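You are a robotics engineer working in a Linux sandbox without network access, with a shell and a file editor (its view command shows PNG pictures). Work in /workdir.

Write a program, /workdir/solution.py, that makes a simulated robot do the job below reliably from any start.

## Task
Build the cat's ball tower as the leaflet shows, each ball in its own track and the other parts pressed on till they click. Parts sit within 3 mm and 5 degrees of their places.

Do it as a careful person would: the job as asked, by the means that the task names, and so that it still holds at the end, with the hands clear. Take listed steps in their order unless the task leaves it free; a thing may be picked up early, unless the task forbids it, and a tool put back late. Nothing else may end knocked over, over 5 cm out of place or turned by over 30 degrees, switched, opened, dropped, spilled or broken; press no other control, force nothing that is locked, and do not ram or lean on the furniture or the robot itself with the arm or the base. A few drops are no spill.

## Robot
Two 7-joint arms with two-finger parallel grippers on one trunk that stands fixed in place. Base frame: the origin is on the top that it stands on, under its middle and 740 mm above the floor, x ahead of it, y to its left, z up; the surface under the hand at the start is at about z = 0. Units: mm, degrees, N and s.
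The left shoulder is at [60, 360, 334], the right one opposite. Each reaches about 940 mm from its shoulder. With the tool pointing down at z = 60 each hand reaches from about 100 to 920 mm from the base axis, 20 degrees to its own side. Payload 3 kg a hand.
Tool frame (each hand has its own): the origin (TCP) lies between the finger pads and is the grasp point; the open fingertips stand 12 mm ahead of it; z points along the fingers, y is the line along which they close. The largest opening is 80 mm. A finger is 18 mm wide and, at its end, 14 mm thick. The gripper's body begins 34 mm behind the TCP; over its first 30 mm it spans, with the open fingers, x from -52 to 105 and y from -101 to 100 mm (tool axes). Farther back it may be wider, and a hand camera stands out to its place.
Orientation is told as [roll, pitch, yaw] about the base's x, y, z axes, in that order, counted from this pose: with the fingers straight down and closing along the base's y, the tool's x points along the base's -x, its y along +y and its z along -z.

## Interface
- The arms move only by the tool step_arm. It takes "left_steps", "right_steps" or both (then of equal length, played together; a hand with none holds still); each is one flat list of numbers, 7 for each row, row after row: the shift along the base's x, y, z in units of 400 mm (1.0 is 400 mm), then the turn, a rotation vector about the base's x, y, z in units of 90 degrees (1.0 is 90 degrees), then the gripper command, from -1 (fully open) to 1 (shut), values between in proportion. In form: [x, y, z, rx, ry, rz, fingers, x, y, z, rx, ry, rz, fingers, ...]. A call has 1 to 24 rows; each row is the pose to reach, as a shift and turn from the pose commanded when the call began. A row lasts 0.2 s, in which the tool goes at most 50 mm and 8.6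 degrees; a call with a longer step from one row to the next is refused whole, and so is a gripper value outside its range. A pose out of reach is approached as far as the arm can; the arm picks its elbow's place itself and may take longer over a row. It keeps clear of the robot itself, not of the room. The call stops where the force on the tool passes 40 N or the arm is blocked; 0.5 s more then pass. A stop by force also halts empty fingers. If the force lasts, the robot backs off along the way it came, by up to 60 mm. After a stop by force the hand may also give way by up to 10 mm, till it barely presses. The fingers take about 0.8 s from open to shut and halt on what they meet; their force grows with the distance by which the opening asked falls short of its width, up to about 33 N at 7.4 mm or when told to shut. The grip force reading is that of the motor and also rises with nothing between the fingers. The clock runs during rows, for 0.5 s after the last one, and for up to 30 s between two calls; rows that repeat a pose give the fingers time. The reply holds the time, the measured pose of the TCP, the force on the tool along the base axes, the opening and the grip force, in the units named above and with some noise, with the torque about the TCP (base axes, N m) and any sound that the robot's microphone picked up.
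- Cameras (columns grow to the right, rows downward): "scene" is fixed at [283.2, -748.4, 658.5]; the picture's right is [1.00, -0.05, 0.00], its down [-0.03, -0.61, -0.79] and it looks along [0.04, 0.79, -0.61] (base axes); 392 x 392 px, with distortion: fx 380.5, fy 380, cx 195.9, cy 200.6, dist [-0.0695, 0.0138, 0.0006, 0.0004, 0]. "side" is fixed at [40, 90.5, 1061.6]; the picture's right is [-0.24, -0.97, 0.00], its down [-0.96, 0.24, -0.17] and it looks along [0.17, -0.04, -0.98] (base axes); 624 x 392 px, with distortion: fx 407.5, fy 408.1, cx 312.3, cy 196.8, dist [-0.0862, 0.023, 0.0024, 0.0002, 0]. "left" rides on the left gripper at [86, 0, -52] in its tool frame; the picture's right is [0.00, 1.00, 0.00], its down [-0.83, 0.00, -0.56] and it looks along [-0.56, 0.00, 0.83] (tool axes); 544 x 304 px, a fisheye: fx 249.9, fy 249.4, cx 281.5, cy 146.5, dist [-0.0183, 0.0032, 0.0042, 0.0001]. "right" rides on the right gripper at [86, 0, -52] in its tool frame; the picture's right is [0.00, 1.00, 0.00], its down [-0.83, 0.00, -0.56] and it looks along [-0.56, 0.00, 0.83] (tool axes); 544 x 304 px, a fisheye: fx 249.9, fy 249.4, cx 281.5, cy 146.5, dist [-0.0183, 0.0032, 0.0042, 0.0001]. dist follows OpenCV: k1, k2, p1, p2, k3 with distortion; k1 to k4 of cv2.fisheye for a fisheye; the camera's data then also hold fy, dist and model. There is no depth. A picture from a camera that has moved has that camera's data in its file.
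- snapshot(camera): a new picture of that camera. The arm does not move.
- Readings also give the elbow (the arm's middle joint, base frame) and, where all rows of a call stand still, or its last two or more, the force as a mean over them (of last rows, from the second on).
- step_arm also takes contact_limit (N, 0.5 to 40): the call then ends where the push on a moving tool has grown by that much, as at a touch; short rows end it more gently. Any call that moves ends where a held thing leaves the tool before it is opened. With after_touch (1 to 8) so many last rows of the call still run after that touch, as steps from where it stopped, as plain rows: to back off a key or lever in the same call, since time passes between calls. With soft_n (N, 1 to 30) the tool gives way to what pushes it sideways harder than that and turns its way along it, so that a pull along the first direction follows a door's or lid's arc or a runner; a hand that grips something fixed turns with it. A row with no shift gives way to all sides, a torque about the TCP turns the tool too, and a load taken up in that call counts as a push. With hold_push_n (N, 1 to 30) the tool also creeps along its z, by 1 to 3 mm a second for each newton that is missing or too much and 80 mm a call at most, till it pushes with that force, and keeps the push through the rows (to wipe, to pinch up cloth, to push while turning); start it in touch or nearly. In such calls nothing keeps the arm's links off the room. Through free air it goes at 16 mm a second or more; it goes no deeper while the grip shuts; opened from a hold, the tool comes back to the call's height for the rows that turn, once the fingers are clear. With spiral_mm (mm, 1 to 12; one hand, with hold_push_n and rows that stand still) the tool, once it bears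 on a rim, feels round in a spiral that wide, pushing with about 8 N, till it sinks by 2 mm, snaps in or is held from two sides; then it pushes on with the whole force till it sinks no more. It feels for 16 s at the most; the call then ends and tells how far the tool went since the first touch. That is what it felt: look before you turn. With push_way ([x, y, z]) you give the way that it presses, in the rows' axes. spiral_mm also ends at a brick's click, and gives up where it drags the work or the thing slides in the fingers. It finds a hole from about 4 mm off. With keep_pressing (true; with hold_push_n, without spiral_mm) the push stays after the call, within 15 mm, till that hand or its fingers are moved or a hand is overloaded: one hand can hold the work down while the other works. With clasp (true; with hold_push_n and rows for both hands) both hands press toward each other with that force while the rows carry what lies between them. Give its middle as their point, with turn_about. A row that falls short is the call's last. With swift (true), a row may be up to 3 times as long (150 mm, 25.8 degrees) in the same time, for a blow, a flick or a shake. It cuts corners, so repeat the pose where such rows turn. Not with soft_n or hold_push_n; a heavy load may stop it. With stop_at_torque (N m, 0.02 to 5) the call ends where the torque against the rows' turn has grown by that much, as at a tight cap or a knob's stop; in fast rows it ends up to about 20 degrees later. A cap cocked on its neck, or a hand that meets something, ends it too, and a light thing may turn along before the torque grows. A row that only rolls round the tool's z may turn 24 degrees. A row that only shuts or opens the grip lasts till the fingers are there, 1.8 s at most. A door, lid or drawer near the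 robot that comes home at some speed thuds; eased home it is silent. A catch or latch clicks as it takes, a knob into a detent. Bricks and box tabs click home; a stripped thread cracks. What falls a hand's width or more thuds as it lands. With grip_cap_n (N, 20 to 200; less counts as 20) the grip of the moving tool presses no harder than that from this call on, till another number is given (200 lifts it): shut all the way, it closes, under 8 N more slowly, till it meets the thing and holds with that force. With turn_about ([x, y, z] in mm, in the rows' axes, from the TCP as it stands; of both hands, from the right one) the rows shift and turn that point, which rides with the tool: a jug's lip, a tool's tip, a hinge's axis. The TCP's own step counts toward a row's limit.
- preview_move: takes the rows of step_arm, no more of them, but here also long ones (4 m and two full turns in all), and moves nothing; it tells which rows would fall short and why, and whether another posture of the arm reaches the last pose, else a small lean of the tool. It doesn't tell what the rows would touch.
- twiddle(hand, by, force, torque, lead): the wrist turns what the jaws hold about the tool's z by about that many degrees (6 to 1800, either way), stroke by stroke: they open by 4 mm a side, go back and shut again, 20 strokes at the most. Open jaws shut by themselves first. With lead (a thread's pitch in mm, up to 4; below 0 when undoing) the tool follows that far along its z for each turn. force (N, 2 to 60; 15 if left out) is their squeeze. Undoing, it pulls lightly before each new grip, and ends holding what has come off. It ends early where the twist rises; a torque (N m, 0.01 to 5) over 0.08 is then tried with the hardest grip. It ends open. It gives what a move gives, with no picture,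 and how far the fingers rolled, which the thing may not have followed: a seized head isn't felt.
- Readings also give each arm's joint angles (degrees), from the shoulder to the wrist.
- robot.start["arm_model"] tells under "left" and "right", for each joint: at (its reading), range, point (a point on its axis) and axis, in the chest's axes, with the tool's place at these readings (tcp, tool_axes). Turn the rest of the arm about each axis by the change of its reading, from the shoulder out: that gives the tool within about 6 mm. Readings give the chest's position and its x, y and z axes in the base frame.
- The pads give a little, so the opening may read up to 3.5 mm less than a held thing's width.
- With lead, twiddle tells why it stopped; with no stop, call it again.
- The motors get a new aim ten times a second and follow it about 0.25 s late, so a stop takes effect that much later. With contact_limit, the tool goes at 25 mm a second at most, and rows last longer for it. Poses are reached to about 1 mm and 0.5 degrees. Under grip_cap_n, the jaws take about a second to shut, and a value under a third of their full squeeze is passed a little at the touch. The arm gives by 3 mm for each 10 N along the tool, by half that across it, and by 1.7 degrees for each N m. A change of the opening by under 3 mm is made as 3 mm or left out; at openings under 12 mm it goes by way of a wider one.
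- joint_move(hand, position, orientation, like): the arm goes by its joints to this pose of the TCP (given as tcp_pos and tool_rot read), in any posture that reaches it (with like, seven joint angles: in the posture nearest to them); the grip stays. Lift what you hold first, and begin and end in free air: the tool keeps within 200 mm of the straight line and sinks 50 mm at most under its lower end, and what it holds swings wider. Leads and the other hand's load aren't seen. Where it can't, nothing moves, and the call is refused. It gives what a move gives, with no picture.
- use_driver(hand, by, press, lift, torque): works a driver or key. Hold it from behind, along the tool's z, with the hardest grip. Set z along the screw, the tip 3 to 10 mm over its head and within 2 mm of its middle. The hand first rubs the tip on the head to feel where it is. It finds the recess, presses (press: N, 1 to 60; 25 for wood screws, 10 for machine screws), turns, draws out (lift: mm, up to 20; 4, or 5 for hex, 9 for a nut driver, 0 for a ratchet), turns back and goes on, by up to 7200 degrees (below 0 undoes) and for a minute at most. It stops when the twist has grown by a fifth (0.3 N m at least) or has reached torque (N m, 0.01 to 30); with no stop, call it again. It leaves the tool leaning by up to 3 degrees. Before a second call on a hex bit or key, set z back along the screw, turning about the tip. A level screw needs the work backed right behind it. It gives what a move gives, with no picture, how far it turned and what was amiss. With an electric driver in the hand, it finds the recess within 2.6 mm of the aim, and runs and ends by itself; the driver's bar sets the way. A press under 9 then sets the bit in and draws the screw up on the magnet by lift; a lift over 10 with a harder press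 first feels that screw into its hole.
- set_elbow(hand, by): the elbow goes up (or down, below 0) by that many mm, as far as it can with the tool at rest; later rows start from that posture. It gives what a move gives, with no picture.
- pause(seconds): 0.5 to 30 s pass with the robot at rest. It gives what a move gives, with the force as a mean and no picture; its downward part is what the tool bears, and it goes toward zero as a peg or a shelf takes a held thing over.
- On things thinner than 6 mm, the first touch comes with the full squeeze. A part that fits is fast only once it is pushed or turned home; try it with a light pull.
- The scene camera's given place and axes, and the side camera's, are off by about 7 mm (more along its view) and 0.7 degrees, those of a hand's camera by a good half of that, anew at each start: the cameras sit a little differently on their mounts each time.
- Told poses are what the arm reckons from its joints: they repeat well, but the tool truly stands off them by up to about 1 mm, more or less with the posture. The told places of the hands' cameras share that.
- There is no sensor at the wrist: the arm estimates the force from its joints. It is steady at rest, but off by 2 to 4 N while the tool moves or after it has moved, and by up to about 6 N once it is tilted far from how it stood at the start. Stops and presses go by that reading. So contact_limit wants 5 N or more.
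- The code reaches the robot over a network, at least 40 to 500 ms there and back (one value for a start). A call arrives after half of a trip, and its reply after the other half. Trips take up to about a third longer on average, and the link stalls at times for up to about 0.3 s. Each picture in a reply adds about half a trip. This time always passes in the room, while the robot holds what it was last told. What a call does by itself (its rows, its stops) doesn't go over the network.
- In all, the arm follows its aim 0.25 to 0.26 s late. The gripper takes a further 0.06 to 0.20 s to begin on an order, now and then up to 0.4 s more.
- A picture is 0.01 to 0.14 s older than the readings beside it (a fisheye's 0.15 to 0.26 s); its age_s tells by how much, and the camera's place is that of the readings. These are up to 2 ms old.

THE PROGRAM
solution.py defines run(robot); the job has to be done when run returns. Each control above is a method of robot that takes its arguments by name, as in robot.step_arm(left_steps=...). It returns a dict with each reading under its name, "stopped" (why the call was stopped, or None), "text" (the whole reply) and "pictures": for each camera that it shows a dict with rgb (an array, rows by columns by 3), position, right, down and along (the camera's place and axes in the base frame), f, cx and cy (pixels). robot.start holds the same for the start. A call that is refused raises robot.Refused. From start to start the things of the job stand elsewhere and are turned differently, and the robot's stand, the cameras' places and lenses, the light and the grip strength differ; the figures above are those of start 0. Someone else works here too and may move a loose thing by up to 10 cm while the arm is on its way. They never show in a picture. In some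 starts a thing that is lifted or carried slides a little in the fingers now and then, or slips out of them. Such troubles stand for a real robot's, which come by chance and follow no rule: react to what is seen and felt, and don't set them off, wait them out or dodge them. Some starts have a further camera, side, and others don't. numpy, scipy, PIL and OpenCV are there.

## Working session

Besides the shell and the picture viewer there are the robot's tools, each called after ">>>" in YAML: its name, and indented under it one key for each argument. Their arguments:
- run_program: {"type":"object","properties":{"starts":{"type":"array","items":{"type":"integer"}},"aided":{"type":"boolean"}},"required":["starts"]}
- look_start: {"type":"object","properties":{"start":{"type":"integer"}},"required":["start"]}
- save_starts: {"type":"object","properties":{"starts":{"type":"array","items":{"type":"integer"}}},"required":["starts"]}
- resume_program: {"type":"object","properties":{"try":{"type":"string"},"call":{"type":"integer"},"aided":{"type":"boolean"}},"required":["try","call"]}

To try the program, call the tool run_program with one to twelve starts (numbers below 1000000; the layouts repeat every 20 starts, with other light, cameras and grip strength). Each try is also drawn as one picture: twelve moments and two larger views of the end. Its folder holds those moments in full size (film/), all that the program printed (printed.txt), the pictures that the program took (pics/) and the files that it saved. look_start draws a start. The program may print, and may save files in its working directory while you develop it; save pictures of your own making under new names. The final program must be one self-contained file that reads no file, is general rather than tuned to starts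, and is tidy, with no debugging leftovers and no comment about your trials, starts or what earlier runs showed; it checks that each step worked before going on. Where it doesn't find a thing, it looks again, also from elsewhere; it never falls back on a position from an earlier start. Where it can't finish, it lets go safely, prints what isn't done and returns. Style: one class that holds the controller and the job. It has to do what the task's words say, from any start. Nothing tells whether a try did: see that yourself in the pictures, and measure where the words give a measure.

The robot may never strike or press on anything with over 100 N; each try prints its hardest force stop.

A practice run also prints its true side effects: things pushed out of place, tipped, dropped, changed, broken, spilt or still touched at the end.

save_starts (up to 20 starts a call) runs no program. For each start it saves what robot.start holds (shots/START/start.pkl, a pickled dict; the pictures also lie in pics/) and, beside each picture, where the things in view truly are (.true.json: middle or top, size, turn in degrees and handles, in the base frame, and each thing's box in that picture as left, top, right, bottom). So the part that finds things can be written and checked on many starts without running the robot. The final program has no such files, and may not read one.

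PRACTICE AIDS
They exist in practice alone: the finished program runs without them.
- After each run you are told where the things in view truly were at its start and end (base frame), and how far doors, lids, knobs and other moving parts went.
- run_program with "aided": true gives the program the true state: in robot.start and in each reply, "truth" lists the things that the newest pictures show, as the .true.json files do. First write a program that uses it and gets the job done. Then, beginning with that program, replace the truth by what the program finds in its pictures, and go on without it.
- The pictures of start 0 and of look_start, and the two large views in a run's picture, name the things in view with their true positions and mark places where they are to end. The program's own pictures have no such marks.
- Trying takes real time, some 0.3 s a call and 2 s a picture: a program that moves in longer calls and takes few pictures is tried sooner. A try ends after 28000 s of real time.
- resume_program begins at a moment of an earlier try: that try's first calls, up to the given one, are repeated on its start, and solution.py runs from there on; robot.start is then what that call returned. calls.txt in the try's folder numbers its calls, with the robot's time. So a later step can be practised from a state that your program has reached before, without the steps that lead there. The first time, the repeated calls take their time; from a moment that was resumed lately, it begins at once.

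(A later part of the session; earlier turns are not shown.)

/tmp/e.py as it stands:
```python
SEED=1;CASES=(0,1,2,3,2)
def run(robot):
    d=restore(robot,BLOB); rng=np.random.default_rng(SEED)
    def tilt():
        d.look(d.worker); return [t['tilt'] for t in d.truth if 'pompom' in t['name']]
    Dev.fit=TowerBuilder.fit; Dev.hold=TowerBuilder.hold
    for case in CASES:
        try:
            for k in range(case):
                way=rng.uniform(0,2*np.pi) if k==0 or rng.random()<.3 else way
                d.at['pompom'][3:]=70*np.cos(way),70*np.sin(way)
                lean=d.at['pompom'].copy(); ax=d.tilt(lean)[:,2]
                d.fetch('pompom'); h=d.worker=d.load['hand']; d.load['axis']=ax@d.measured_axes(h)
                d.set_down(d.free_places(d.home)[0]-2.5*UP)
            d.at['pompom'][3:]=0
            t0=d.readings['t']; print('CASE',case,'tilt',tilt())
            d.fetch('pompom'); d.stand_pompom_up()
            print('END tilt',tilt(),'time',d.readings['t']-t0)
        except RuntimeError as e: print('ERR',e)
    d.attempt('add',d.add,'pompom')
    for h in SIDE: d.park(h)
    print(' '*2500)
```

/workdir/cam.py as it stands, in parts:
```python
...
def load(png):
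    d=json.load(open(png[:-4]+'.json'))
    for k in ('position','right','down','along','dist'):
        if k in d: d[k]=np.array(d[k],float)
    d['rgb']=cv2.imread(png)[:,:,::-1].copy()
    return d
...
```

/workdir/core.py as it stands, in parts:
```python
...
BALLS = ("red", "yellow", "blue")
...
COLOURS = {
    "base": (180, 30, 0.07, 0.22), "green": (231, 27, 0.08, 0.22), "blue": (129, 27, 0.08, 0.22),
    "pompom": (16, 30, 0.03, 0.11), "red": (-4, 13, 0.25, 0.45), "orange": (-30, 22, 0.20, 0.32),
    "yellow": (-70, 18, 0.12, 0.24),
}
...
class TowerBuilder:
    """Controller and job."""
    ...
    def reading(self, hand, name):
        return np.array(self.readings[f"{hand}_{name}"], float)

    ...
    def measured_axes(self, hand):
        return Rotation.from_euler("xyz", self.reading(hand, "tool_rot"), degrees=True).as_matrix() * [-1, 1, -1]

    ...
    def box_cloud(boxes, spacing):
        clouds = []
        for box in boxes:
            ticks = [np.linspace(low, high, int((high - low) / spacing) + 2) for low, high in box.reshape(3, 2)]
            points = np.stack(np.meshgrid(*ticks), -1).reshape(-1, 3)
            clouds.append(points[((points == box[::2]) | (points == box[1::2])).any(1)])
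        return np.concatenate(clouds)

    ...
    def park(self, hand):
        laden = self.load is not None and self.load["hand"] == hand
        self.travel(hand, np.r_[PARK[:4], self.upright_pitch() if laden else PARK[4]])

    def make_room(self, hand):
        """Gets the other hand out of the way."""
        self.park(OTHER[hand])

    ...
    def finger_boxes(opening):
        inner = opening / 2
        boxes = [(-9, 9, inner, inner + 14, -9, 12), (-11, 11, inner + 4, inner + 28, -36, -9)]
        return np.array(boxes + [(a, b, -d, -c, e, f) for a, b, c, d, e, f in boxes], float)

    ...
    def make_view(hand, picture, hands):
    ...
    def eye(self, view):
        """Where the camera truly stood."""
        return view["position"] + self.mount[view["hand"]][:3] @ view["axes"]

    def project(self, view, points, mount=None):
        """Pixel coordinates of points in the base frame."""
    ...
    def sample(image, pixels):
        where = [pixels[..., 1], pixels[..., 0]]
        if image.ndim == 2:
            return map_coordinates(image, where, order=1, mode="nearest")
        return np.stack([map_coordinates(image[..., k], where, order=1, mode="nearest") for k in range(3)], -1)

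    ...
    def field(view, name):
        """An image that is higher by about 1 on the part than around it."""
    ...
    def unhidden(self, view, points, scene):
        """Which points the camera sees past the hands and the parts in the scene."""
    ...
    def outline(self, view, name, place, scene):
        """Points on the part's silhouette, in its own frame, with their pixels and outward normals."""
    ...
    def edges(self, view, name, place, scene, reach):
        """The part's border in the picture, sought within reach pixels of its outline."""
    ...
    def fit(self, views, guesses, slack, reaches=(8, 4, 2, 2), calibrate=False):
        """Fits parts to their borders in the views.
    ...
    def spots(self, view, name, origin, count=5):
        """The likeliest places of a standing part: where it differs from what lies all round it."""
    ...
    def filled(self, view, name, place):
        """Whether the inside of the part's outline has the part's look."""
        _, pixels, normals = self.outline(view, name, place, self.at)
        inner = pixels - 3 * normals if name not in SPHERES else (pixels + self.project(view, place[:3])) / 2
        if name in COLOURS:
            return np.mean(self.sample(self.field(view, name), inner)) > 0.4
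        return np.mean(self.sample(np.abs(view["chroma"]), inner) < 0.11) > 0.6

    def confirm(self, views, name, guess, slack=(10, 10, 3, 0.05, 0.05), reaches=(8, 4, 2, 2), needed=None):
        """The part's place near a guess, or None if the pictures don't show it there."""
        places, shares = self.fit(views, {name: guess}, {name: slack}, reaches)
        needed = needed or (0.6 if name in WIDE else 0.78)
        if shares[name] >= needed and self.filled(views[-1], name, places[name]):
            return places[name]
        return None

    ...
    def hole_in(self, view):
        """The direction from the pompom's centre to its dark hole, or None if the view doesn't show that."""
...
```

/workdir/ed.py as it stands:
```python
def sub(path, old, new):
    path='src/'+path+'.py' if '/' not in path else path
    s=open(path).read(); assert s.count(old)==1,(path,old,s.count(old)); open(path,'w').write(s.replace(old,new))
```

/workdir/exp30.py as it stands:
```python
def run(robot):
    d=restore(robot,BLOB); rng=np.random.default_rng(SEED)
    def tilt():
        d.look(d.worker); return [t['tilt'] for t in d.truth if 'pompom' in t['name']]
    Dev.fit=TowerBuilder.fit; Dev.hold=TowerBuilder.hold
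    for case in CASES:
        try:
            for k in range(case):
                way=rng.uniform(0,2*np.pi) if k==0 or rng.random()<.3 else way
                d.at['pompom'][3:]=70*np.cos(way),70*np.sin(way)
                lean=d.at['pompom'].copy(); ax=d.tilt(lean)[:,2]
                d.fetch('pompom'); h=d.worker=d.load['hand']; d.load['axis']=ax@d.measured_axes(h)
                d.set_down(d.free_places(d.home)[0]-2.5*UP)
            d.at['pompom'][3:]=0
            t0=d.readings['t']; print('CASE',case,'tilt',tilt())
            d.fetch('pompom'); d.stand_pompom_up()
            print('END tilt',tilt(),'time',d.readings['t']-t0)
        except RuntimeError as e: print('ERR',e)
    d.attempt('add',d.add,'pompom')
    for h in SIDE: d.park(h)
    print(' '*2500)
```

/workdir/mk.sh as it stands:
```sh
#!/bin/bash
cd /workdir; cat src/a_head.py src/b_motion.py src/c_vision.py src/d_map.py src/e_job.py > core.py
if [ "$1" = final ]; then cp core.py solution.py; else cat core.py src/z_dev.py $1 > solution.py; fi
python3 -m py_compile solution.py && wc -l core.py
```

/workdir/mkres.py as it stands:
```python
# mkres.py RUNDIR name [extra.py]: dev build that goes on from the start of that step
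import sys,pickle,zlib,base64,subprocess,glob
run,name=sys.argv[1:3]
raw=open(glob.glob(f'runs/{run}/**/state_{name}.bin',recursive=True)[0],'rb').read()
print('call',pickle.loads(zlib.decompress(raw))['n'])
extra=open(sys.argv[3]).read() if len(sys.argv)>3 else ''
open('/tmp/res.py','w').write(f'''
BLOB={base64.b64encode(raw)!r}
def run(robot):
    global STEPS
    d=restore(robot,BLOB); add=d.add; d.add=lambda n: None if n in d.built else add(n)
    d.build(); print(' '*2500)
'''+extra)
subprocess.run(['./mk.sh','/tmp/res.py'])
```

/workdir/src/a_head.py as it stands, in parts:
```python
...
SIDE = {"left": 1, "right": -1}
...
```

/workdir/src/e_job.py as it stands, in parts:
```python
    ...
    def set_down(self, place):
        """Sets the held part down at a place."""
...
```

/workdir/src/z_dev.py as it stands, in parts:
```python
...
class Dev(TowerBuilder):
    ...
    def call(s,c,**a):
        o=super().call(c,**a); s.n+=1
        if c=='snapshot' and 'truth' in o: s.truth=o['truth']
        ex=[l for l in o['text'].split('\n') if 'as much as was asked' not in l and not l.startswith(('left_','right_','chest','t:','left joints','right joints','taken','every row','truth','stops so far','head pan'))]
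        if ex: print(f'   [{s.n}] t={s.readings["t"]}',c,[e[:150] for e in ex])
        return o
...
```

View /workdir/v/pres.png

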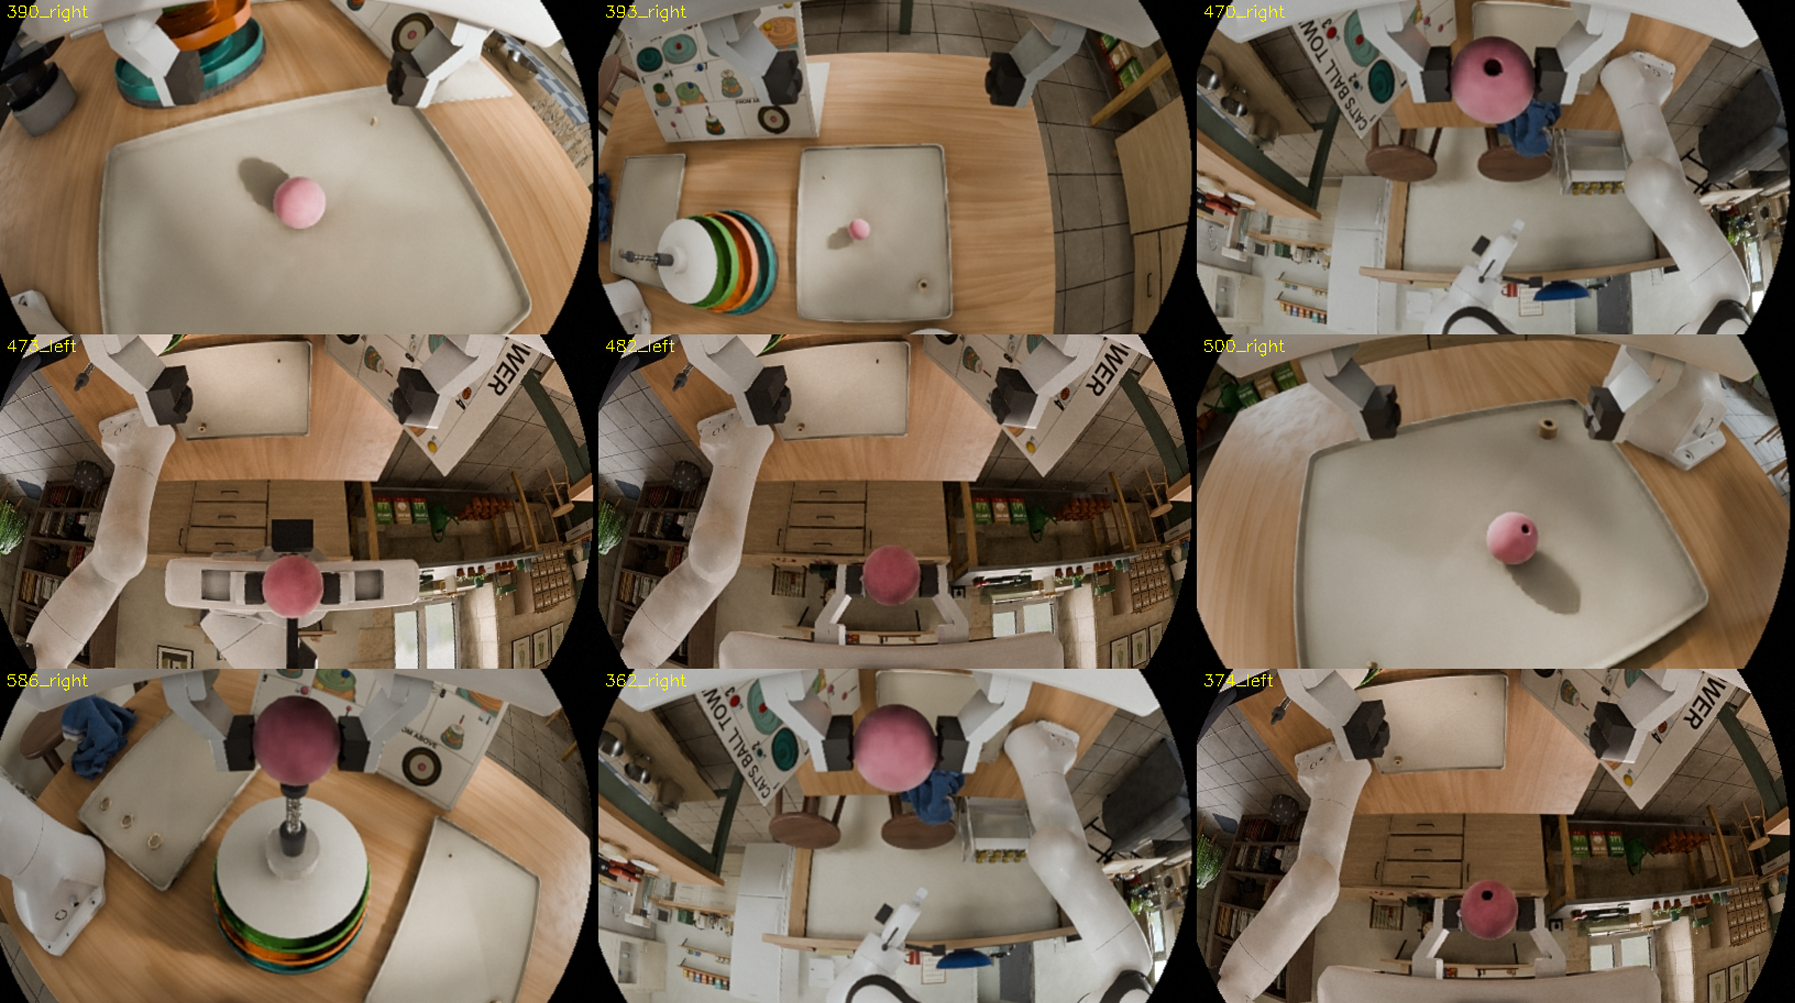

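```bash
cd /workdir && cat runs/040_start20/pics/390_right.json; echo; cat > off.py <<'EOF'
import json,pickle,zlib,cv2,numpy as np,glob
from core import *
np.set_printoptions(precision=2,suppress=True,linewidth=170)
def builder(run,name):
    s=pickle.load(open(glob.glob('shots/*/start.pkl')[0],'rb'))
    class R: start=s; Refused=KeyError
    d=TowerBuilder(R); d.__dict__.update(pickle.loads(zlib.decompress(open(glob.glob(f'runs/{run}/**/state_{name}.bin',recursive=True)[0],'rb').read()))); return d
def view(d,f,width=80,others=()):
    j=json.load(open(f[:-4]+'.json')); j['rgb']=cv2.imread(f)[...,::-1]; hand='left' if 'left' in f else 'right'
    C=np.array([j['right'],j['down'],j['along']]).T; Ct=np.array([[0,1,0],[-.83,0,-.56],[-.56,0,.83]]).T; Ct/=np.linalg.norm(Ct,axis=0)
    A=C@Ct.T; tcp=np.array(j['position'])-A@[86,0,-52]
    v=d.make_view(hand,j,[(tcp,A,d.finger_boxes(width))]+list(others)); v['tcp']=tcp; v['A']=A; return v
EOF
python3 - <<'EOF'
from off import *
d=builder('036_start20','pompom')
v=view(d,'runs/040_start20/pics/390_right.png')
g=np.r_[305.9,-236.8,18,0,0]; d.at['pompom']=g
pl,sh=d.fit([v],{'pompom':g},{'pompom':(10,10,3,.05,.05)}); print(pl,sh,d.filled(v,'pompom',pl['pompom']))
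px=d.project(v,pl['pompom'][:3]); x,y=px.astype(int)
im=np.hstack([v['rgb'][y-40:y+40,x-40:x+40,::-1],np.repeat(d.field(v,'pompom')[y-40:y+40,x-40:x+40,None]*255,3,2)]); im=cv2.resize(im,None,fx=6,fy=6,interpolation=0)
p,e,n,c=d.edges(v,'pompom',pl['pompom'],d.at,2); print(len(p),c)
for q in e: cv2.circle(im,tuple(((q-[x-40,y-40]+.5)*6).astype(int)),2,(0,255,0),-1)
v=view(d,'runs/040_start20/pics/470_right.png',33)
g=np.r_[v['tcp']+v['A']@[0,0,7],0,0]; d.at['pompom']=g
for t in ((0,0),(100,0),(-100,0)):
    g[3:]=t
    pl,sh=d.fit([v],{'pompom':g},{'pompom':(4,4,4,.05,.05)}); print(t,pl['pompom']-g,sh,d.filled(v,'pompom',pl['pompom']),d.hole_in(v))
cv2.imwrite('v/a.png',im)
EOF
```

```text
{"position": [283.0, -321.2, 180.7], "right": [-0.9646, 0.2637, 0.0029], "down": [0.22, 0.7984, 0.5606], "along": [0.1455, 0.5414, -0.8281], "f": 249.9, "cx": 281.5, "cy": 146.5, "fy": 249.4, "dist": [-0.0183, 0.0032, 0.0042, 0.0001], "model": "fisheye", "age_s": 0.18}
{'pompom': array([ 310.02, -237.29,   19.17,    0.  ,    0.  ])} {'pompom': np.float64(0.6530612244897959)} True
64 98
(0, 0) [-0.01  1.76 -3.38  0.    0.  ] {'pompom': np.float64(1.0)} True None
(100, 0) [-0.01  1.81 -3.42 -0.   -0.  ] {'pompom': np.float64(0.9902912621359223)} True None
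(-100, 0) [-0.    1.82 -3.42 -0.    0.  ] {'pompom': np.float64(0.9903846153846154)} True None[ WARN:0@0.977] global loadsave.cpp:1063 imwrite_ Unsupported depth image for selected encoder is fallbacked to CV_8U.
```

View /workdir/v/a.png

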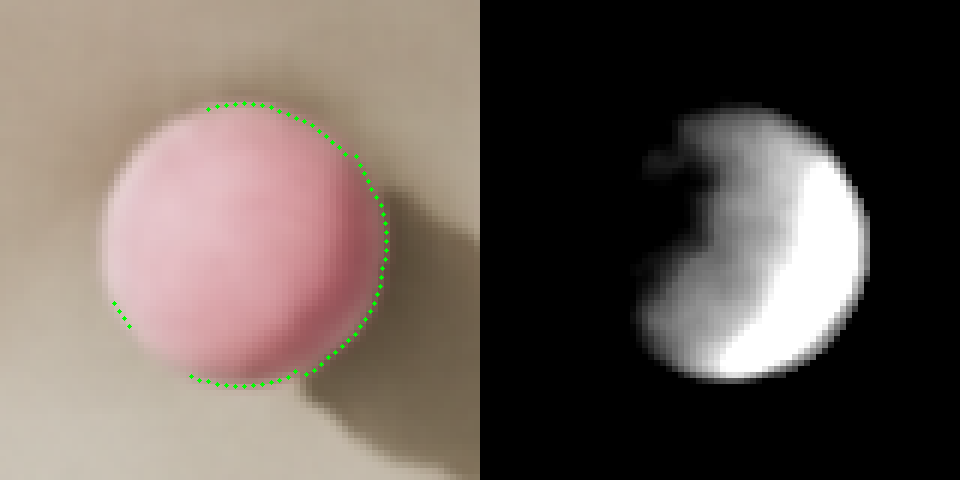

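```bash
cd /workdir && cat vt5.py | head -60; ls runs/036_start20/pics | head -8; ls runs/036_start20; ls runs/*/pics/*.true.json 2>/dev/null | wc -l
```

```text
from vt import *
ims=[]; import time
for si,s in enumerate(S18):
    P,T=run018(s); b=V(); W=[b.mv(p) for p in P[:2]]
    t0=time.time(); b.map_surroundings(W); b.spot_all(W,("base",)+STEPS); ok=b.map_surroundings(W); print(s,ok,len(b.at),round(time.time()-t0,1))
    im=np.zeros(b.grid.shape[:2]+(3,),np.uint8)
    for v in W:
        px,sh=b.plan_view(v,4); k=sh&(b.grid[...,1]*SIDE[v['hand']]>0); im[k]=np.clip(b.sample(v['rgb'],px)[k][:,::-1]*130/np.median(v['rgb'].max(2)),0,255)
    im[b.rims==0]=(0,255,255); im[b.heaps==0]=(255,0,255)
    ims.append(im[::-1,::-1])
cv2.imwrite('v/a.png',mont(ims[:9],3,1.2))
000_left.json
000_left.png
000_right.json
000_right.png
000_scene.json
000_scene.png
000_side.json
000_side.png
calls.txt
film
film.png
pics
printed.txt
solution.py
state_blue.bin
state_green.bin
state_orange.bin
state_pompom.bin
state_red.bin
state_roof.bin
state_stalk.bin
state_yellow.bin
0
```

```bash
cd /workdir && nproc && cat > vt6.py <<'EOF'
from off import *
import core,os,sys
from multiprocessing import Pool
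VARS={'old':(16,30,.03,.11),'a':(24,38,.025,.09),'b':(30,42,.02,.08)}
def job(run):
    out=[]
    try: d=builder(run,'red')
    except IndexError: return out
    if 'pompom' not in d.at: return [(run,'missing')]
    fs=sorted([f for f in glob.glob(f'runs/{run}/pics/*.png') if '/000_' not in f],key=lambda f:int(f.split('/')[-1].split('_')[0]))[:9]
    true=d.at['pompom'].copy()
    for f in fs:
        for k,c in VARS.items():
            core.COLOURS['pompom']=c; v=view(d,f)
            pts,_,_=d.outline(v,'pompom',true,d.at)
            if len(pts)>14:
                pl,sh=d.fit([v],{'pompom':true},{'pompom':(10,10,3,.05,.05)})
                out.append((run,f,k,'T',sh['pompom'],d.filled(v,'pompom',pl['pompom']),np.linalg.norm(pl['pompom'][:2]-true[:2])))
            for g in d.spots(v,'pompom',18):
                if np.linalg.norm(g[:2]-true[:2])>30 and not any(np.linalg.norm(g[:3]-d.at[b][:3])<22 for b in BALLS if b in d.at):
                    try:
                        pl,sh=d.fit([v],{'pompom':g},{'pompom':(10,10,3,.05,.05)})
                        if sh['pompom']>.3: out.append((run,f,k,'F',sh['pompom'],d.filled(v,'pompom',pl['pompom']),pl['pompom'][:3]))
                    except ValueError: pass
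    return out
if __name__=='__main__':
    runs=[r[5:] for r in sorted(glob.glob('runs/0[23]*')) if glob.glob(r+'/state_red.bin')]
    print(len(runs))
    R=sum(Pool(4).map(job,runs),[]); pickle.dump(R,open('/tmp/R.pkl','wb'))
    print([r for r in R if len(r)==2]); R=[r for r in R if len(r)>2]
    for k in VARS:
        T=[r for r in R if r[2]==k and r[3]=='T']; s=np.array([r[4]*r[5] for r in T])
        print(k,len(T),'share pct',np.percentile(s,[2,5,10,20,50]),'n<.78',(s<.78).sum(),'n<.6',(s<.6).sum(),'err',np.percentile([r[6] for r in T],[50,90,98]))
        print('  false',sorted([(round(float(r[4]),2),r[1][5:],r[6].round()) for r in R if r[2]==k and r[3]=='F' and r[5]],key=lambda r:-r[0])[:6])
EOF
OMP_NUM_THREADS=1 timeout 560 python3 vt6.py 2>&1 | grep -v Warn | cut -c1-600
```

```text
2
25
[]
old 106 share pct [0.   0.11 0.79 0.86 0.94] n<.78 10 n<.6 7 err [ 2.25  5.76 10.71]
  false [(0.81, '031_start126/pics/049_left.png', array([ 430., -240.,   14.])), (0.52, '030_start8/pics/048_left.png', array([498., -32.,  17.])), (0.48, '031_start121/pics/049_left.png', array([513., -80.,  22.])), (0.42, '031_start127/pics/049_left.png', array([481., -32.,  16.])), (0.41, '031_start125/pics/050_left.png', array([417., -84.,  19.]))]
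a 106 share pct [0.   0.1  0.79 0.86 0.94] n<.78 10 n<.6 7 err [ 2.28  5.71 10.65]
  false [(0.81, '031_start126/pics/049_left.png', array([ 430., -241.,   14.])), (0.52, '030_start8/pics/048_left.png', array([498., -32.,  17.])), (0.5, '031_start121/pics/049_left.png', array([513., -80.,  22.])), (0.42, '031_start124/pics/054_left.png', array([377., -37.,  17.])), (0.41, '031_start127/pics/049_left.png', array([481., -32.,  16.])), (0.39, '030_start5/pics/050_left.png', array([ 395., -145.,   19.]))]
b 106 share pct [0.   0.11 0.79 0.87 0.94] n<.78 10 n<.6 7 err [ 2.16  5.68 10.35]
  false [(0.81, '031_start126/pics/049_left.png', array([ 430., -241.,   14.])), (0.74, '030_start5/pics/009_right.png', array([656., 586.,  20.])), (0.68, '030_start5/pics/009_right.png', array([662., 600.,  14.])), (0.53, '031_start124/pics/054_left.png', array([351., -67.,  14.])), (0.49, '030_start5/pics/050_left.png', array([ 392., -145.,   21.])), (0.42, '031_start124/pics/054_left.png', array([378., -38.,  18.]))]
```

```bash
cd /workdir && python3 - <<'EOF' 2>&1 | grep -v Warn
from off import *
import core
from vt6 import VARS
d=builder('036_start20','pompom')
for c in (299,301,316,320,322,349,351,386,390,393,397,399,417,419,437,439,454,458,460,500,505,511,513,564,569,572,602,604):
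    o=[]
    for k,col in VARS.items():
        core.COLOURS['pompom']=col
        v=view(d,f'runs/040_start20/pics/{c}_right.png'); g=np.r_[306,-236.8,18,0,0]; d.at['pompom']=g
        s=d.spots(v,'pompom',18); g=s[0] if s else g
        pl,sh=d.fit([v],{'pompom':g},{'pompom':(10,10,3,.05,.05)}); o.append(f"{k} {sh['pompom']:.2f} {int(d.filled(v,'pompom',pl['pompom']))} {pl['pompom'][:3]}")
    print(c,' | '.join(o))
EOF
```

```text
299 old 0.98 1 [ 305.05 -237.85   19.66] | a 0.99 1 [ 305.05 -237.83   19.69] | b 0.99 1 [ 305.05 -237.83   19.68]
301 old 0.96 1 [ 304.91 -237.43   20.  ] | a 0.96 1 [ 304.91 -237.42   20.  ] | b 0.97 1 [ 304.91 -237.43   20.  ]
316 old 0.78 1 [ 305.37 -239.44   19.46] | a 0.78 1 [ 305.37 -239.44   19.48] | b 0.78 1 [ 305.39 -239.45   19.55]
320 old 0.96 1 [ 306.08 -239.92   20.04] | a 0.97 1 [ 306.08 -239.92   20.03] | b 1.00 1 [ 306.08 -239.92   20.02]
322 old 0.62 1 [ 309.67 -237.55   14.66] | a 0.96 1 [ 306.1  -239.85   20.64] | b 0.96 1 [ 306.12 -239.85   20.61]
349 old 0.94 1 [ 306.23 -239.21   19.88] | a 0.97 1 [ 306.23 -239.21   19.85] | b 0.99 1 [ 306.23 -239.2    19.81]
351 old 0.75 1 [ 305.95 -239.62   20.81] | a 0.95 1 [ 305.95 -239.68   20.9 ] | b 0.98 1 [ 305.95 -239.67   20.89]
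386 old 0.83 1 [ 309.11 -237.42   17.22] | a 0.84 1 [ 309.09 -237.41   17.18] | b 0.81 1 [ 309.19 -237.45   17.53]
390 old 0.65 1 [ 310.04 -237.24   19.09] | a 0.96 1 [ 310.05 -237.55   19.48] | b 0.99 1 [ 310.04 -237.54   19.43]
393 old 1.00 1 [ 310.06 -237.9    18.26] | a 1.00 1 [ 310.04 -237.89   18.27] | b 1.00 1 [ 310.04 -237.9    18.27]
397 old 1.00 1 [ 309.37 -237.73   19.06] | a 0.99 1 [ 309.37 -237.73   19.06] | b 0.99 1 [ 309.37 -237.73   19.07]
399 old 0.99 1 [ 309.53 -237.57   19.51] | a 0.99 1 [ 309.53 -237.57   19.51] | b 0.99 1 [ 309.53 -237.57   19.51]
417 old 0.99 1 [ 307.97 -234.44   19.48] | a 1.00 1 [ 307.96 -234.45   19.48] | b 1.00 1 [ 307.96 -234.45   19.48]
419 old 1.00 1 [ 307.61 -234.24   20.62] | a 1.00 1 [ 307.61 -234.24   20.63] | b 1.00 1 [ 307.61 -234.24   20.63]
437 old 0.95 1 [ 308.13 -233.58   19.13] | a 0.97 1 [ 308.11 -233.58   19.14] | b 0.97 1 [ 308.11 -233.58   19.15]
439 old 0.95 1 [ 307.87 -233.17   19.85] | a 0.96 1 [ 307.87 -233.17   19.86] | b 0.97 1 [ 307.86 -233.16   19.86]
454 old 0.77 1 [ 311.42 -234.47   17.15] | a 0.80 1 [ 311.4  -234.32   17.31] | b 0.80 1 [ 311.4  -234.27   17.36]
458 old 0.96 1 [ 311.01 -231.66   20.55] | a 0.98 1 [ 311.04 -231.66   20.53] | b 0.99 1 [ 311.04 -231.66   20.51]
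460 old 0.64 1 [ 311.81 -231.13   18.45] | a 0.98 1 [ 310.74 -231.88   20.81] | b 0.99 1 [ 310.74 -231.88   20.81]
500 old 0.97 1 [ 291.83 -232.17   19.79] | a 0.98 1 [ 291.83 -232.17   19.79] | b 0.98 1 [ 291.83 -232.16   19.84]
505 old 0.94 1 [ 292.21 -232.34   19.51] | a 0.98 1 [ 292.19 -232.35   19.48] | b 0.98 1 [ 292.19 -232.35   19.48]
511 old 0.92 1 [ 291.93 -232.49   20.05] | a 0.97 1 [ 291.94 -232.49   20.08] | b 0.99 1 [ 291.94 -232.49   20.05]
513 old 0.68 1 [ 294.4  -230.09   14.8 ] | a 0.72 1 [ 294.34 -230.12   15.  ] | b 0.96 1 [ 291.59 -232.03   20.68]
564 old 0.94 1 [ 313.33 -231.33   19.92] | a 0.94 1 [ 313.33 -231.33   19.92] | b 0.94 1 [ 313.33 -231.33   19.92]
569 old 0.91 1 [ 312.8  -231.54   19.91] | a 0.91 1 [ 312.8  -231.54   19.87] | b 0.94 1 [ 312.79 -231.55   19.86]
572 old 0.60 1 [ 315.84 -229.23   15.24] | a 0.79 1 [ 313.06 -231.14   20.11] | b 0.89 1 [ 312.87 -231.27   20.48]
602 old 0.93 1 [ 304.24 -227.35   20.27] | a 0.97 1 [ 304.24 -227.34   20.3 ] | b 0.97 1 [ 304.28 -227.35   20.22]
604 old 0.92 1 [ 303.93 -227.28   21.33] | a 0.94 1 [ 303.92 -227.28   21.34] | b 0.95 1 [ 303.92 -227.28   21.34]
```

```bash
cd /workdir && cat > vt7.py <<'EOF'
from off import *
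import core
from vt6 import VARS
from multiprocessing import Pool
def job(run):
    out=[]
    d=builder(run,'pompom') if glob.glob(f'runs/{run}/state_pompom.bin') else None
    if d is None: return out
    fs=sorted([f for f in glob.glob(f'runs/{run}/pics/*.png') if '/000_' not in f],key=lambda f:int(f.split('/')[-1].split('_')[0]))[-5:]
    home=d.at['pompom'].copy()
    for i,f in enumerate(fs):
        o=[];P=[]
        for k,c in VARS.items():
            core.COLOURS['pompom']=c; v=view(d,f,33 if i in(2,3) else 80)
            p=np.degrees(np.arccos(-v['A'][2,2]))
            g=home if i<2 else np.r_[v['tcp']+v['A']@[-min(p/10,4.5),0,7.5],0,0] if i<4 else np.r_[d.at['base'][:2],276.3,0,0]
            d.at['pompom']=g
            try: pl,sh=d.fit([v],{'pompom':g},{'pompom':(1.5,1.5,1,.05,.05) if i in (2,3) else (10,10,3,.05,.05)})
            except ValueError: break
            P.append(pl['pompom'][:3]); o.append(sh['pompom'])
        if len(o)==3: out.append((run,i,np.array(o),np.linalg.norm(P[1]-P[0]),np.linalg.norm(P[2]-P[0])))
    return out
if __name__=='__main__':
    runs=[r[5:] for r in sorted(glob.glob('runs/03[0-6]*'))]
    R=sum(Pool(2).map(job,runs),[])
    for i in range(5):
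        S=np.array([r[2] for r in R if r[1]==i]); print(i,len(S),'mean',S.mean(0),'min',S.min(0))
    for r in R:
        if r[2].min()<.8 or max(r[3:])>.5: print(r[0],r[1],r[2],np.array(r[3:]))
EOF
OMP_NUM_THREADS=1 timeout 560 python3 vt7.py 2>&1 | grep -v Warn | cut -c1-200
```

```text
  p=np.degrees(np.arccos(-v['A'][2,2]))
  p=np.degrees(np.arccos(-v['A'][2,2]))
0 16 mean [0.93 0.93 0.93] min [0. 0. 0.]
1 16 mean [0.92 0.92 0.92] min [0. 0. 0.]
2 13 mean [0.78 0.78 0.78] min [0.68 0.67 0.68]
3 14 mean [0.74 0.74 0.74] min [0. 0. 0.]
4 16 mean [0.91 0.92 0.92] min [0. 0. 0.]
030_start5 2 [0.75 0.7  0.7 ] [0.17 0.16]
030_start5 3 [0.79 0.87 0.87] [0.13 0.16]
030_start8 2 [0.69 0.68 0.68] [0.47 0.48]
030_start8 3 [0.71 0.61 0.6 ] [0.53 0.64]
031_start121 2 [0.71 0.73 0.75] [0.04 0.12]
031_start121 3 [0.74 0.77 0.79] [0.06 0.05]
031_start122 2 [0.74 0.77 0.8 ] [0.03 0.03]
031_start125 2 [0.75 0.75 0.76] [0.03 0.04]
031_start125 3 [0.78 0.79 0.79] [0.   0.03]
031_start126 2 [0.78 0.78 0.78] [0. 0.]
031_start126 3 [0.72 0.72 0.72] [0.01 0.09]
031_start127 3 [0.8  0.8  0.79] [0.   0.01]
031_start128 3 [0.76 0.77 0.78] [0.01 0.  ]
031_start129 2 [0.68 0.67 0.68] [0.08 0.12]
031_start129 3 [0.61 0.7  0.69] [0.64 0.58]
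033_start131 2 [0.7  0.7  0.69] [0.   0.01]
036_start32 3 [0.78 0.8  0.8 ] [0.11 0.11]
036_start36 0 [0. 0. 0.] [0. 0.]
036_start36 1 [0. 0. 0.] [0. 0.]
036_start36 3 [0. 0. 0.] [0. 0.]
036_start36 4 [0 0 0] [0. 0.]
```

```bash
cd /workdir && python3 - <<'EOF'
from ed import sub
sub('a_head','"pompom": (16, 30, 0.03, 0.11)','"pompom": (30, 42, 0.02, 0.08)')
EOF
./mk.sh; python3 - <<'EOF' 2>&1 | grep -v Warn
from off import *
d=builder('036_start20','pompom'); ims=[]
for c in ('470_right','532_right','590_right','362_right','613_right'):
    v=view(d,f'runs/040_start20/pics/{c}.png',33)
    g=np.r_[v['tcp']+v['A']@[0,0,7],0,0]; d.at['pompom']=g
    place=d.confirm([v],'pompom',g,(4,4,4,.05,.05),needed=.5)
    ways=d.box_cloud(np.array([[-1,1]*3]),.07); ways/=np.linalg.norm(ways,axis=1,keepdims=True); n0=len(ways)
    sight=d.eye(v)-place[:3]; ways=ways[ways@sight>.45*np.linalg.norm(sight)]; n1=len(ways)
    ways=ways[d.unhidden(v,place[:3]+18*ways,{})]
    px=d.project(v,place[:3]+16*ways); b=d.sample(v['rgb'].max(2),px); dark=b<.4*np.median(b)
    print(c,n0,n1,len(ways),np.median(b),np.percentile(b,[0,1,3,10]),dark.sum(),np.linalg.norm(ways[dark].sum(0)))
    x,y=d.project(v,place[:3]).astype(int); im=cv2.resize(v['rgb'][y-55:y+55,x-55:x+55,::-1].astype(np.uint8),None,fx=3,fy=3)
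    for q in px[dark]: cv2.circle(im,tuple(((q-[x-55,y-55]+.5)*3).astype(int)),1,(0,255,0),-1)
    ims.append(im)
cv2.imwrite('v/a.png',np.hstack(ims))
EOF
```

```text
1268 core.py
470_right 5048 1362 1330 155.88292 [ 1.09 15.79 58.53 84.71] 44 41.1893106946441
532_right 5048 1362 1333 163.32596 [ 1.41 10.24 56.34 86.48] 61 55.69835973072826
590_right 5048 1363 1335 150.92313 [45.46 60.06 70.42 91.41] 14 13.9027773186227
362_right 5048 1359 1329 166.05379 [58.58 66.5  71.81 92.78] 14 12.505410719441269
613_right 5048 1357 1331 167.49681 [ 64.48  73.33  79.33 102.92] 2 1.9985719987153676
```

View /workdir/v/a.png

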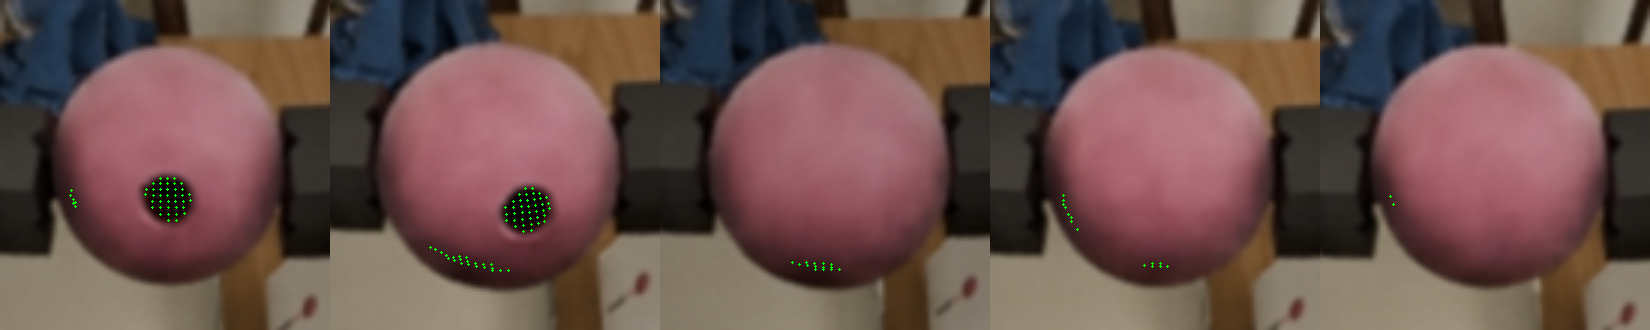

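```bash
cd /workdir && python3 - <<'EOF'
from ed import sub
sub('a_head','''SHOWINGS = [(430, 30, 420, yaw, pitch) for yaw, pitch in ((90, 100), (90, 50), (-90, 0), (-90, -45))]
EXAMINING = (430, 70, 368, 90, 100)
''','''SHOWINGS = [(430, 30, 510, 90, pitch) for pitch in (90, 135, 45)]
EXAMINING = (430, 60, 425, 90, 115)
''')
sub('b_motion','np.arange(min(start[2], goal[2]), 470, 30)','np.arange(min(start[2], goal[2], 460), 470, 30)')
sub('e_job','''        dark = ways[brightness < 0.4 * np.median(brightness)]
        way = dark.sum(0)
        return way / np.linalg.norm(way) if len(dark) > 8 and np.linalg.norm(way) > 0.96 * len(dark) else None
''','''        dark = ways[brightness < 0.22 * np.median(brightness)]
        way = dark.sum(0)
        return way / np.linalg.norm(way) if len(dark) > 5 and np.linalg.norm(way) > 0.96 * len(dark) else None
''')
sub('e_job','''        # A hole that no view shows is under a finger.
        self.load["axis"] = np.array([0.0, 1.0, 0.0]) if way is None else -way @ self.measured_axes(hand)
''','''        # If no view shows the hole, a slanting axis makes the next grip bare the hidden sides.
        self.load["axis"] = np.sqrt([0.5, 0.5, 0]) if way is None else -way @ self.measured_axes(hand)
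''')
sub('e_job','''            self.make_room(hand)
            self.set_down((self.free''','''            self.make_room(hand)
            self.park(hand)
            for each in SIDE:
                self.call("set_elbow", hand=each, by=200)
            self.set_down((self.free''')
EOF
cat >> src/z_dev.py <<'EOF'
_call=Dev.call
def call_elbow(s,c,**a):
    if c=='set_elbow': e=s.reading(a['hand'],'elbow'); j=s.reading(a['hand'],'joint angles')
    o=_call(s,c,**a)
    if c=='set_elbow': print('  elbow',a['hand'],e,'->',s.reading(a['hand'],'elbow'),j,s.reading(a['hand'],'joint angles'))
    return o
Dev.call=call_elbow
EOF
(echo "SEED=1;CASES=(1,2,3,2)"; cat exp30.py) > /tmp/e.py; python3 mkres.py 036_start20 pompom /tmp/e.py
```

```text
1271 core.py
call 222
```

>>> resume_program:
  try: "036_start20"
  call: 222
  aided: true

```text
start 20: the program crashed; ended at 783 s after 312 calls; force stops 0; side effects: cat pompom is still touched; picture: runs/041_start20/film.png
truly, at the start (base frame, mm): cat tower base middle [239.0, 24.0, 34.0], turned 101.0 degrees; track ball middle [193.0, 322.0, 22.0], turned -90.0 degrees; track ball middle [193.0, 247.0, 22.0], turned -90.0 degrees; track ball middle [193.0, 397.0, 22.0], turned -90.0 degrees; middle ball track middle [348.0, 332.0, 32.0], turned -90.0 degrees; upper ball track middle [377.0, -297.0, 32.0], turned -88.0 degrees; tower roof middle [226.0, -213.0, 22.0], turned -88.0 degrees; spring stalk middle [215.0, -347.0, 58.0], turned -88.0 degrees; felt pompom middle [409.0, -52.0, 17.0], turned 160.0 degrees; cat tower leaflet middle [586.0, 60.0, 133.0], turned -91.0 degrees; first cat tower tray middle [298.0, 312.0, 6.0], turned -90.0 degrees; blue t-shirt middle [299.0, 555.0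, 39.0], its own corners (two of the hem, then the upper outer ends) [[303.0, 478.0, 7.0], [272.0, 561.0, 2.0], [399.0, 575.0, 1.0], [227.0, 499.0, 3.0]], the middle of its top edge [374.0, 616.0, 7.0], 15% lying open; second cat tower tray middle [308.0, -259.0, 9.0], turned -88.0 degrees
truly, at the end (base frame, mm): cat tower base middle [232.0, 14.0, 34.0], turned 101.0 degrees; middle ball track middle [232.0, 14.0, 84.0], turned -120.0 degrees; upper ball track middle [232.0, 14.0, 128.0], turned -58.0 degrees; tower roof middle [232.0, 14.0, 162.0], turned -74.0 degrees; spring stalk middle [232.0, 14.0, 220.0], turned -59.0 degrees; felt pompom middle [307.0, -233.0, 46.0], turned -4.0 degrees; second cat tower tray middle [308.0, -259.0, 9.0], turned -88.0 degrees; cat tower leaflet middle [586.0, 60.0, 133.0], turned -91.0 degrees
eft hand would fall short: row 4, 5, 6 (row 4: the arm is stretched; short by 3.0 mm and 36.0 degrees; no clear posture reaches the last pose from he']
   [529] t=777.8 preview_move ['left hand would fall short: row 4, 5, 6, 7 (row 4: the arm is stretched; short by 23.0 mm and 18.0 degrees; no clear posture reaches the last pose fro']
   [530] t=777.8 preview_move ['left hand would fall short: row 4, 5, 6 (row 4: the arm is stretched; short by 3.0 mm and 33.0 degrees; no clear posture reaches the last pose from he']
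   [531] t=777.8 preview_move ['left hand would fall short: row 4, 5, 6, 7 (row 4: the arm is stretched; short by 20.0 mm and 13.0 degrees; no clear posture reaches the last pose fro']
   [533] t=782.7 step_arm ['left hand out of reach, approached as far as the arm can: row 17 (row 17: the arm is stretched; short by 2.0 mm and 8.0 degrees)']
Traceback (most recent call last):
  File "solution.py", line 1365, in run
    d.set_down(d.free_places(d.home)[0]-2.5*UP)
    ~~~~~~~~~~^^^^^^^^^^^^^^^^^^^^^^^^^^^^^^^^^
  File "solution.py", line 1337, in sd_log
    n=s.load['name']; _sd(s,p); print(f'  [{s.n}] set down',n,s.at[n])
                      ~~~^^^^^
  File "solution.py", line 966, in set_down
    goal = self.approach(hand, [goal + 30 * UP for goal in goals], beyond=(-30,)) - 30 * UP
           ~~~~~~~~~~~~~^^^^^^^^^^^^^^^^^^^^^^^^^^^^^^^^^^^^^^^^^^^^^^^^^^^^^^^^^
  File "solution.py", line 316, in approach
    self.follow(hand, path)
    ~~~~~~~~~~~^^^^^^^^^^^^
  File "solution.py", line 304, in follow
    self.glide(hand, pose)
    ~~~~~~~~~~^^^^^^^^^^^^
  File "solution.py", line 159, in glide
    stopped = self.call("step_arm", **self.rows(hand, poses), **options)["stopped"]
              ~~~~~~~~~^^^^^^^^^^^^^^^^^^^^^^^^^^^^^^^^^^^^^^^^^^^^^^^^^
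  File "solution.py", line 1342, in call_elbow
    o=_call(s,c,**a)
  File "solution.py", line 1282, in call
    o=super().call(c,**a); s.n+=1
  File "solution.py", line 110, in call
    reply = getattr(self.robot, control)(**arguments)
Refused: row 1 steps farther than a row can; nothing moved
```

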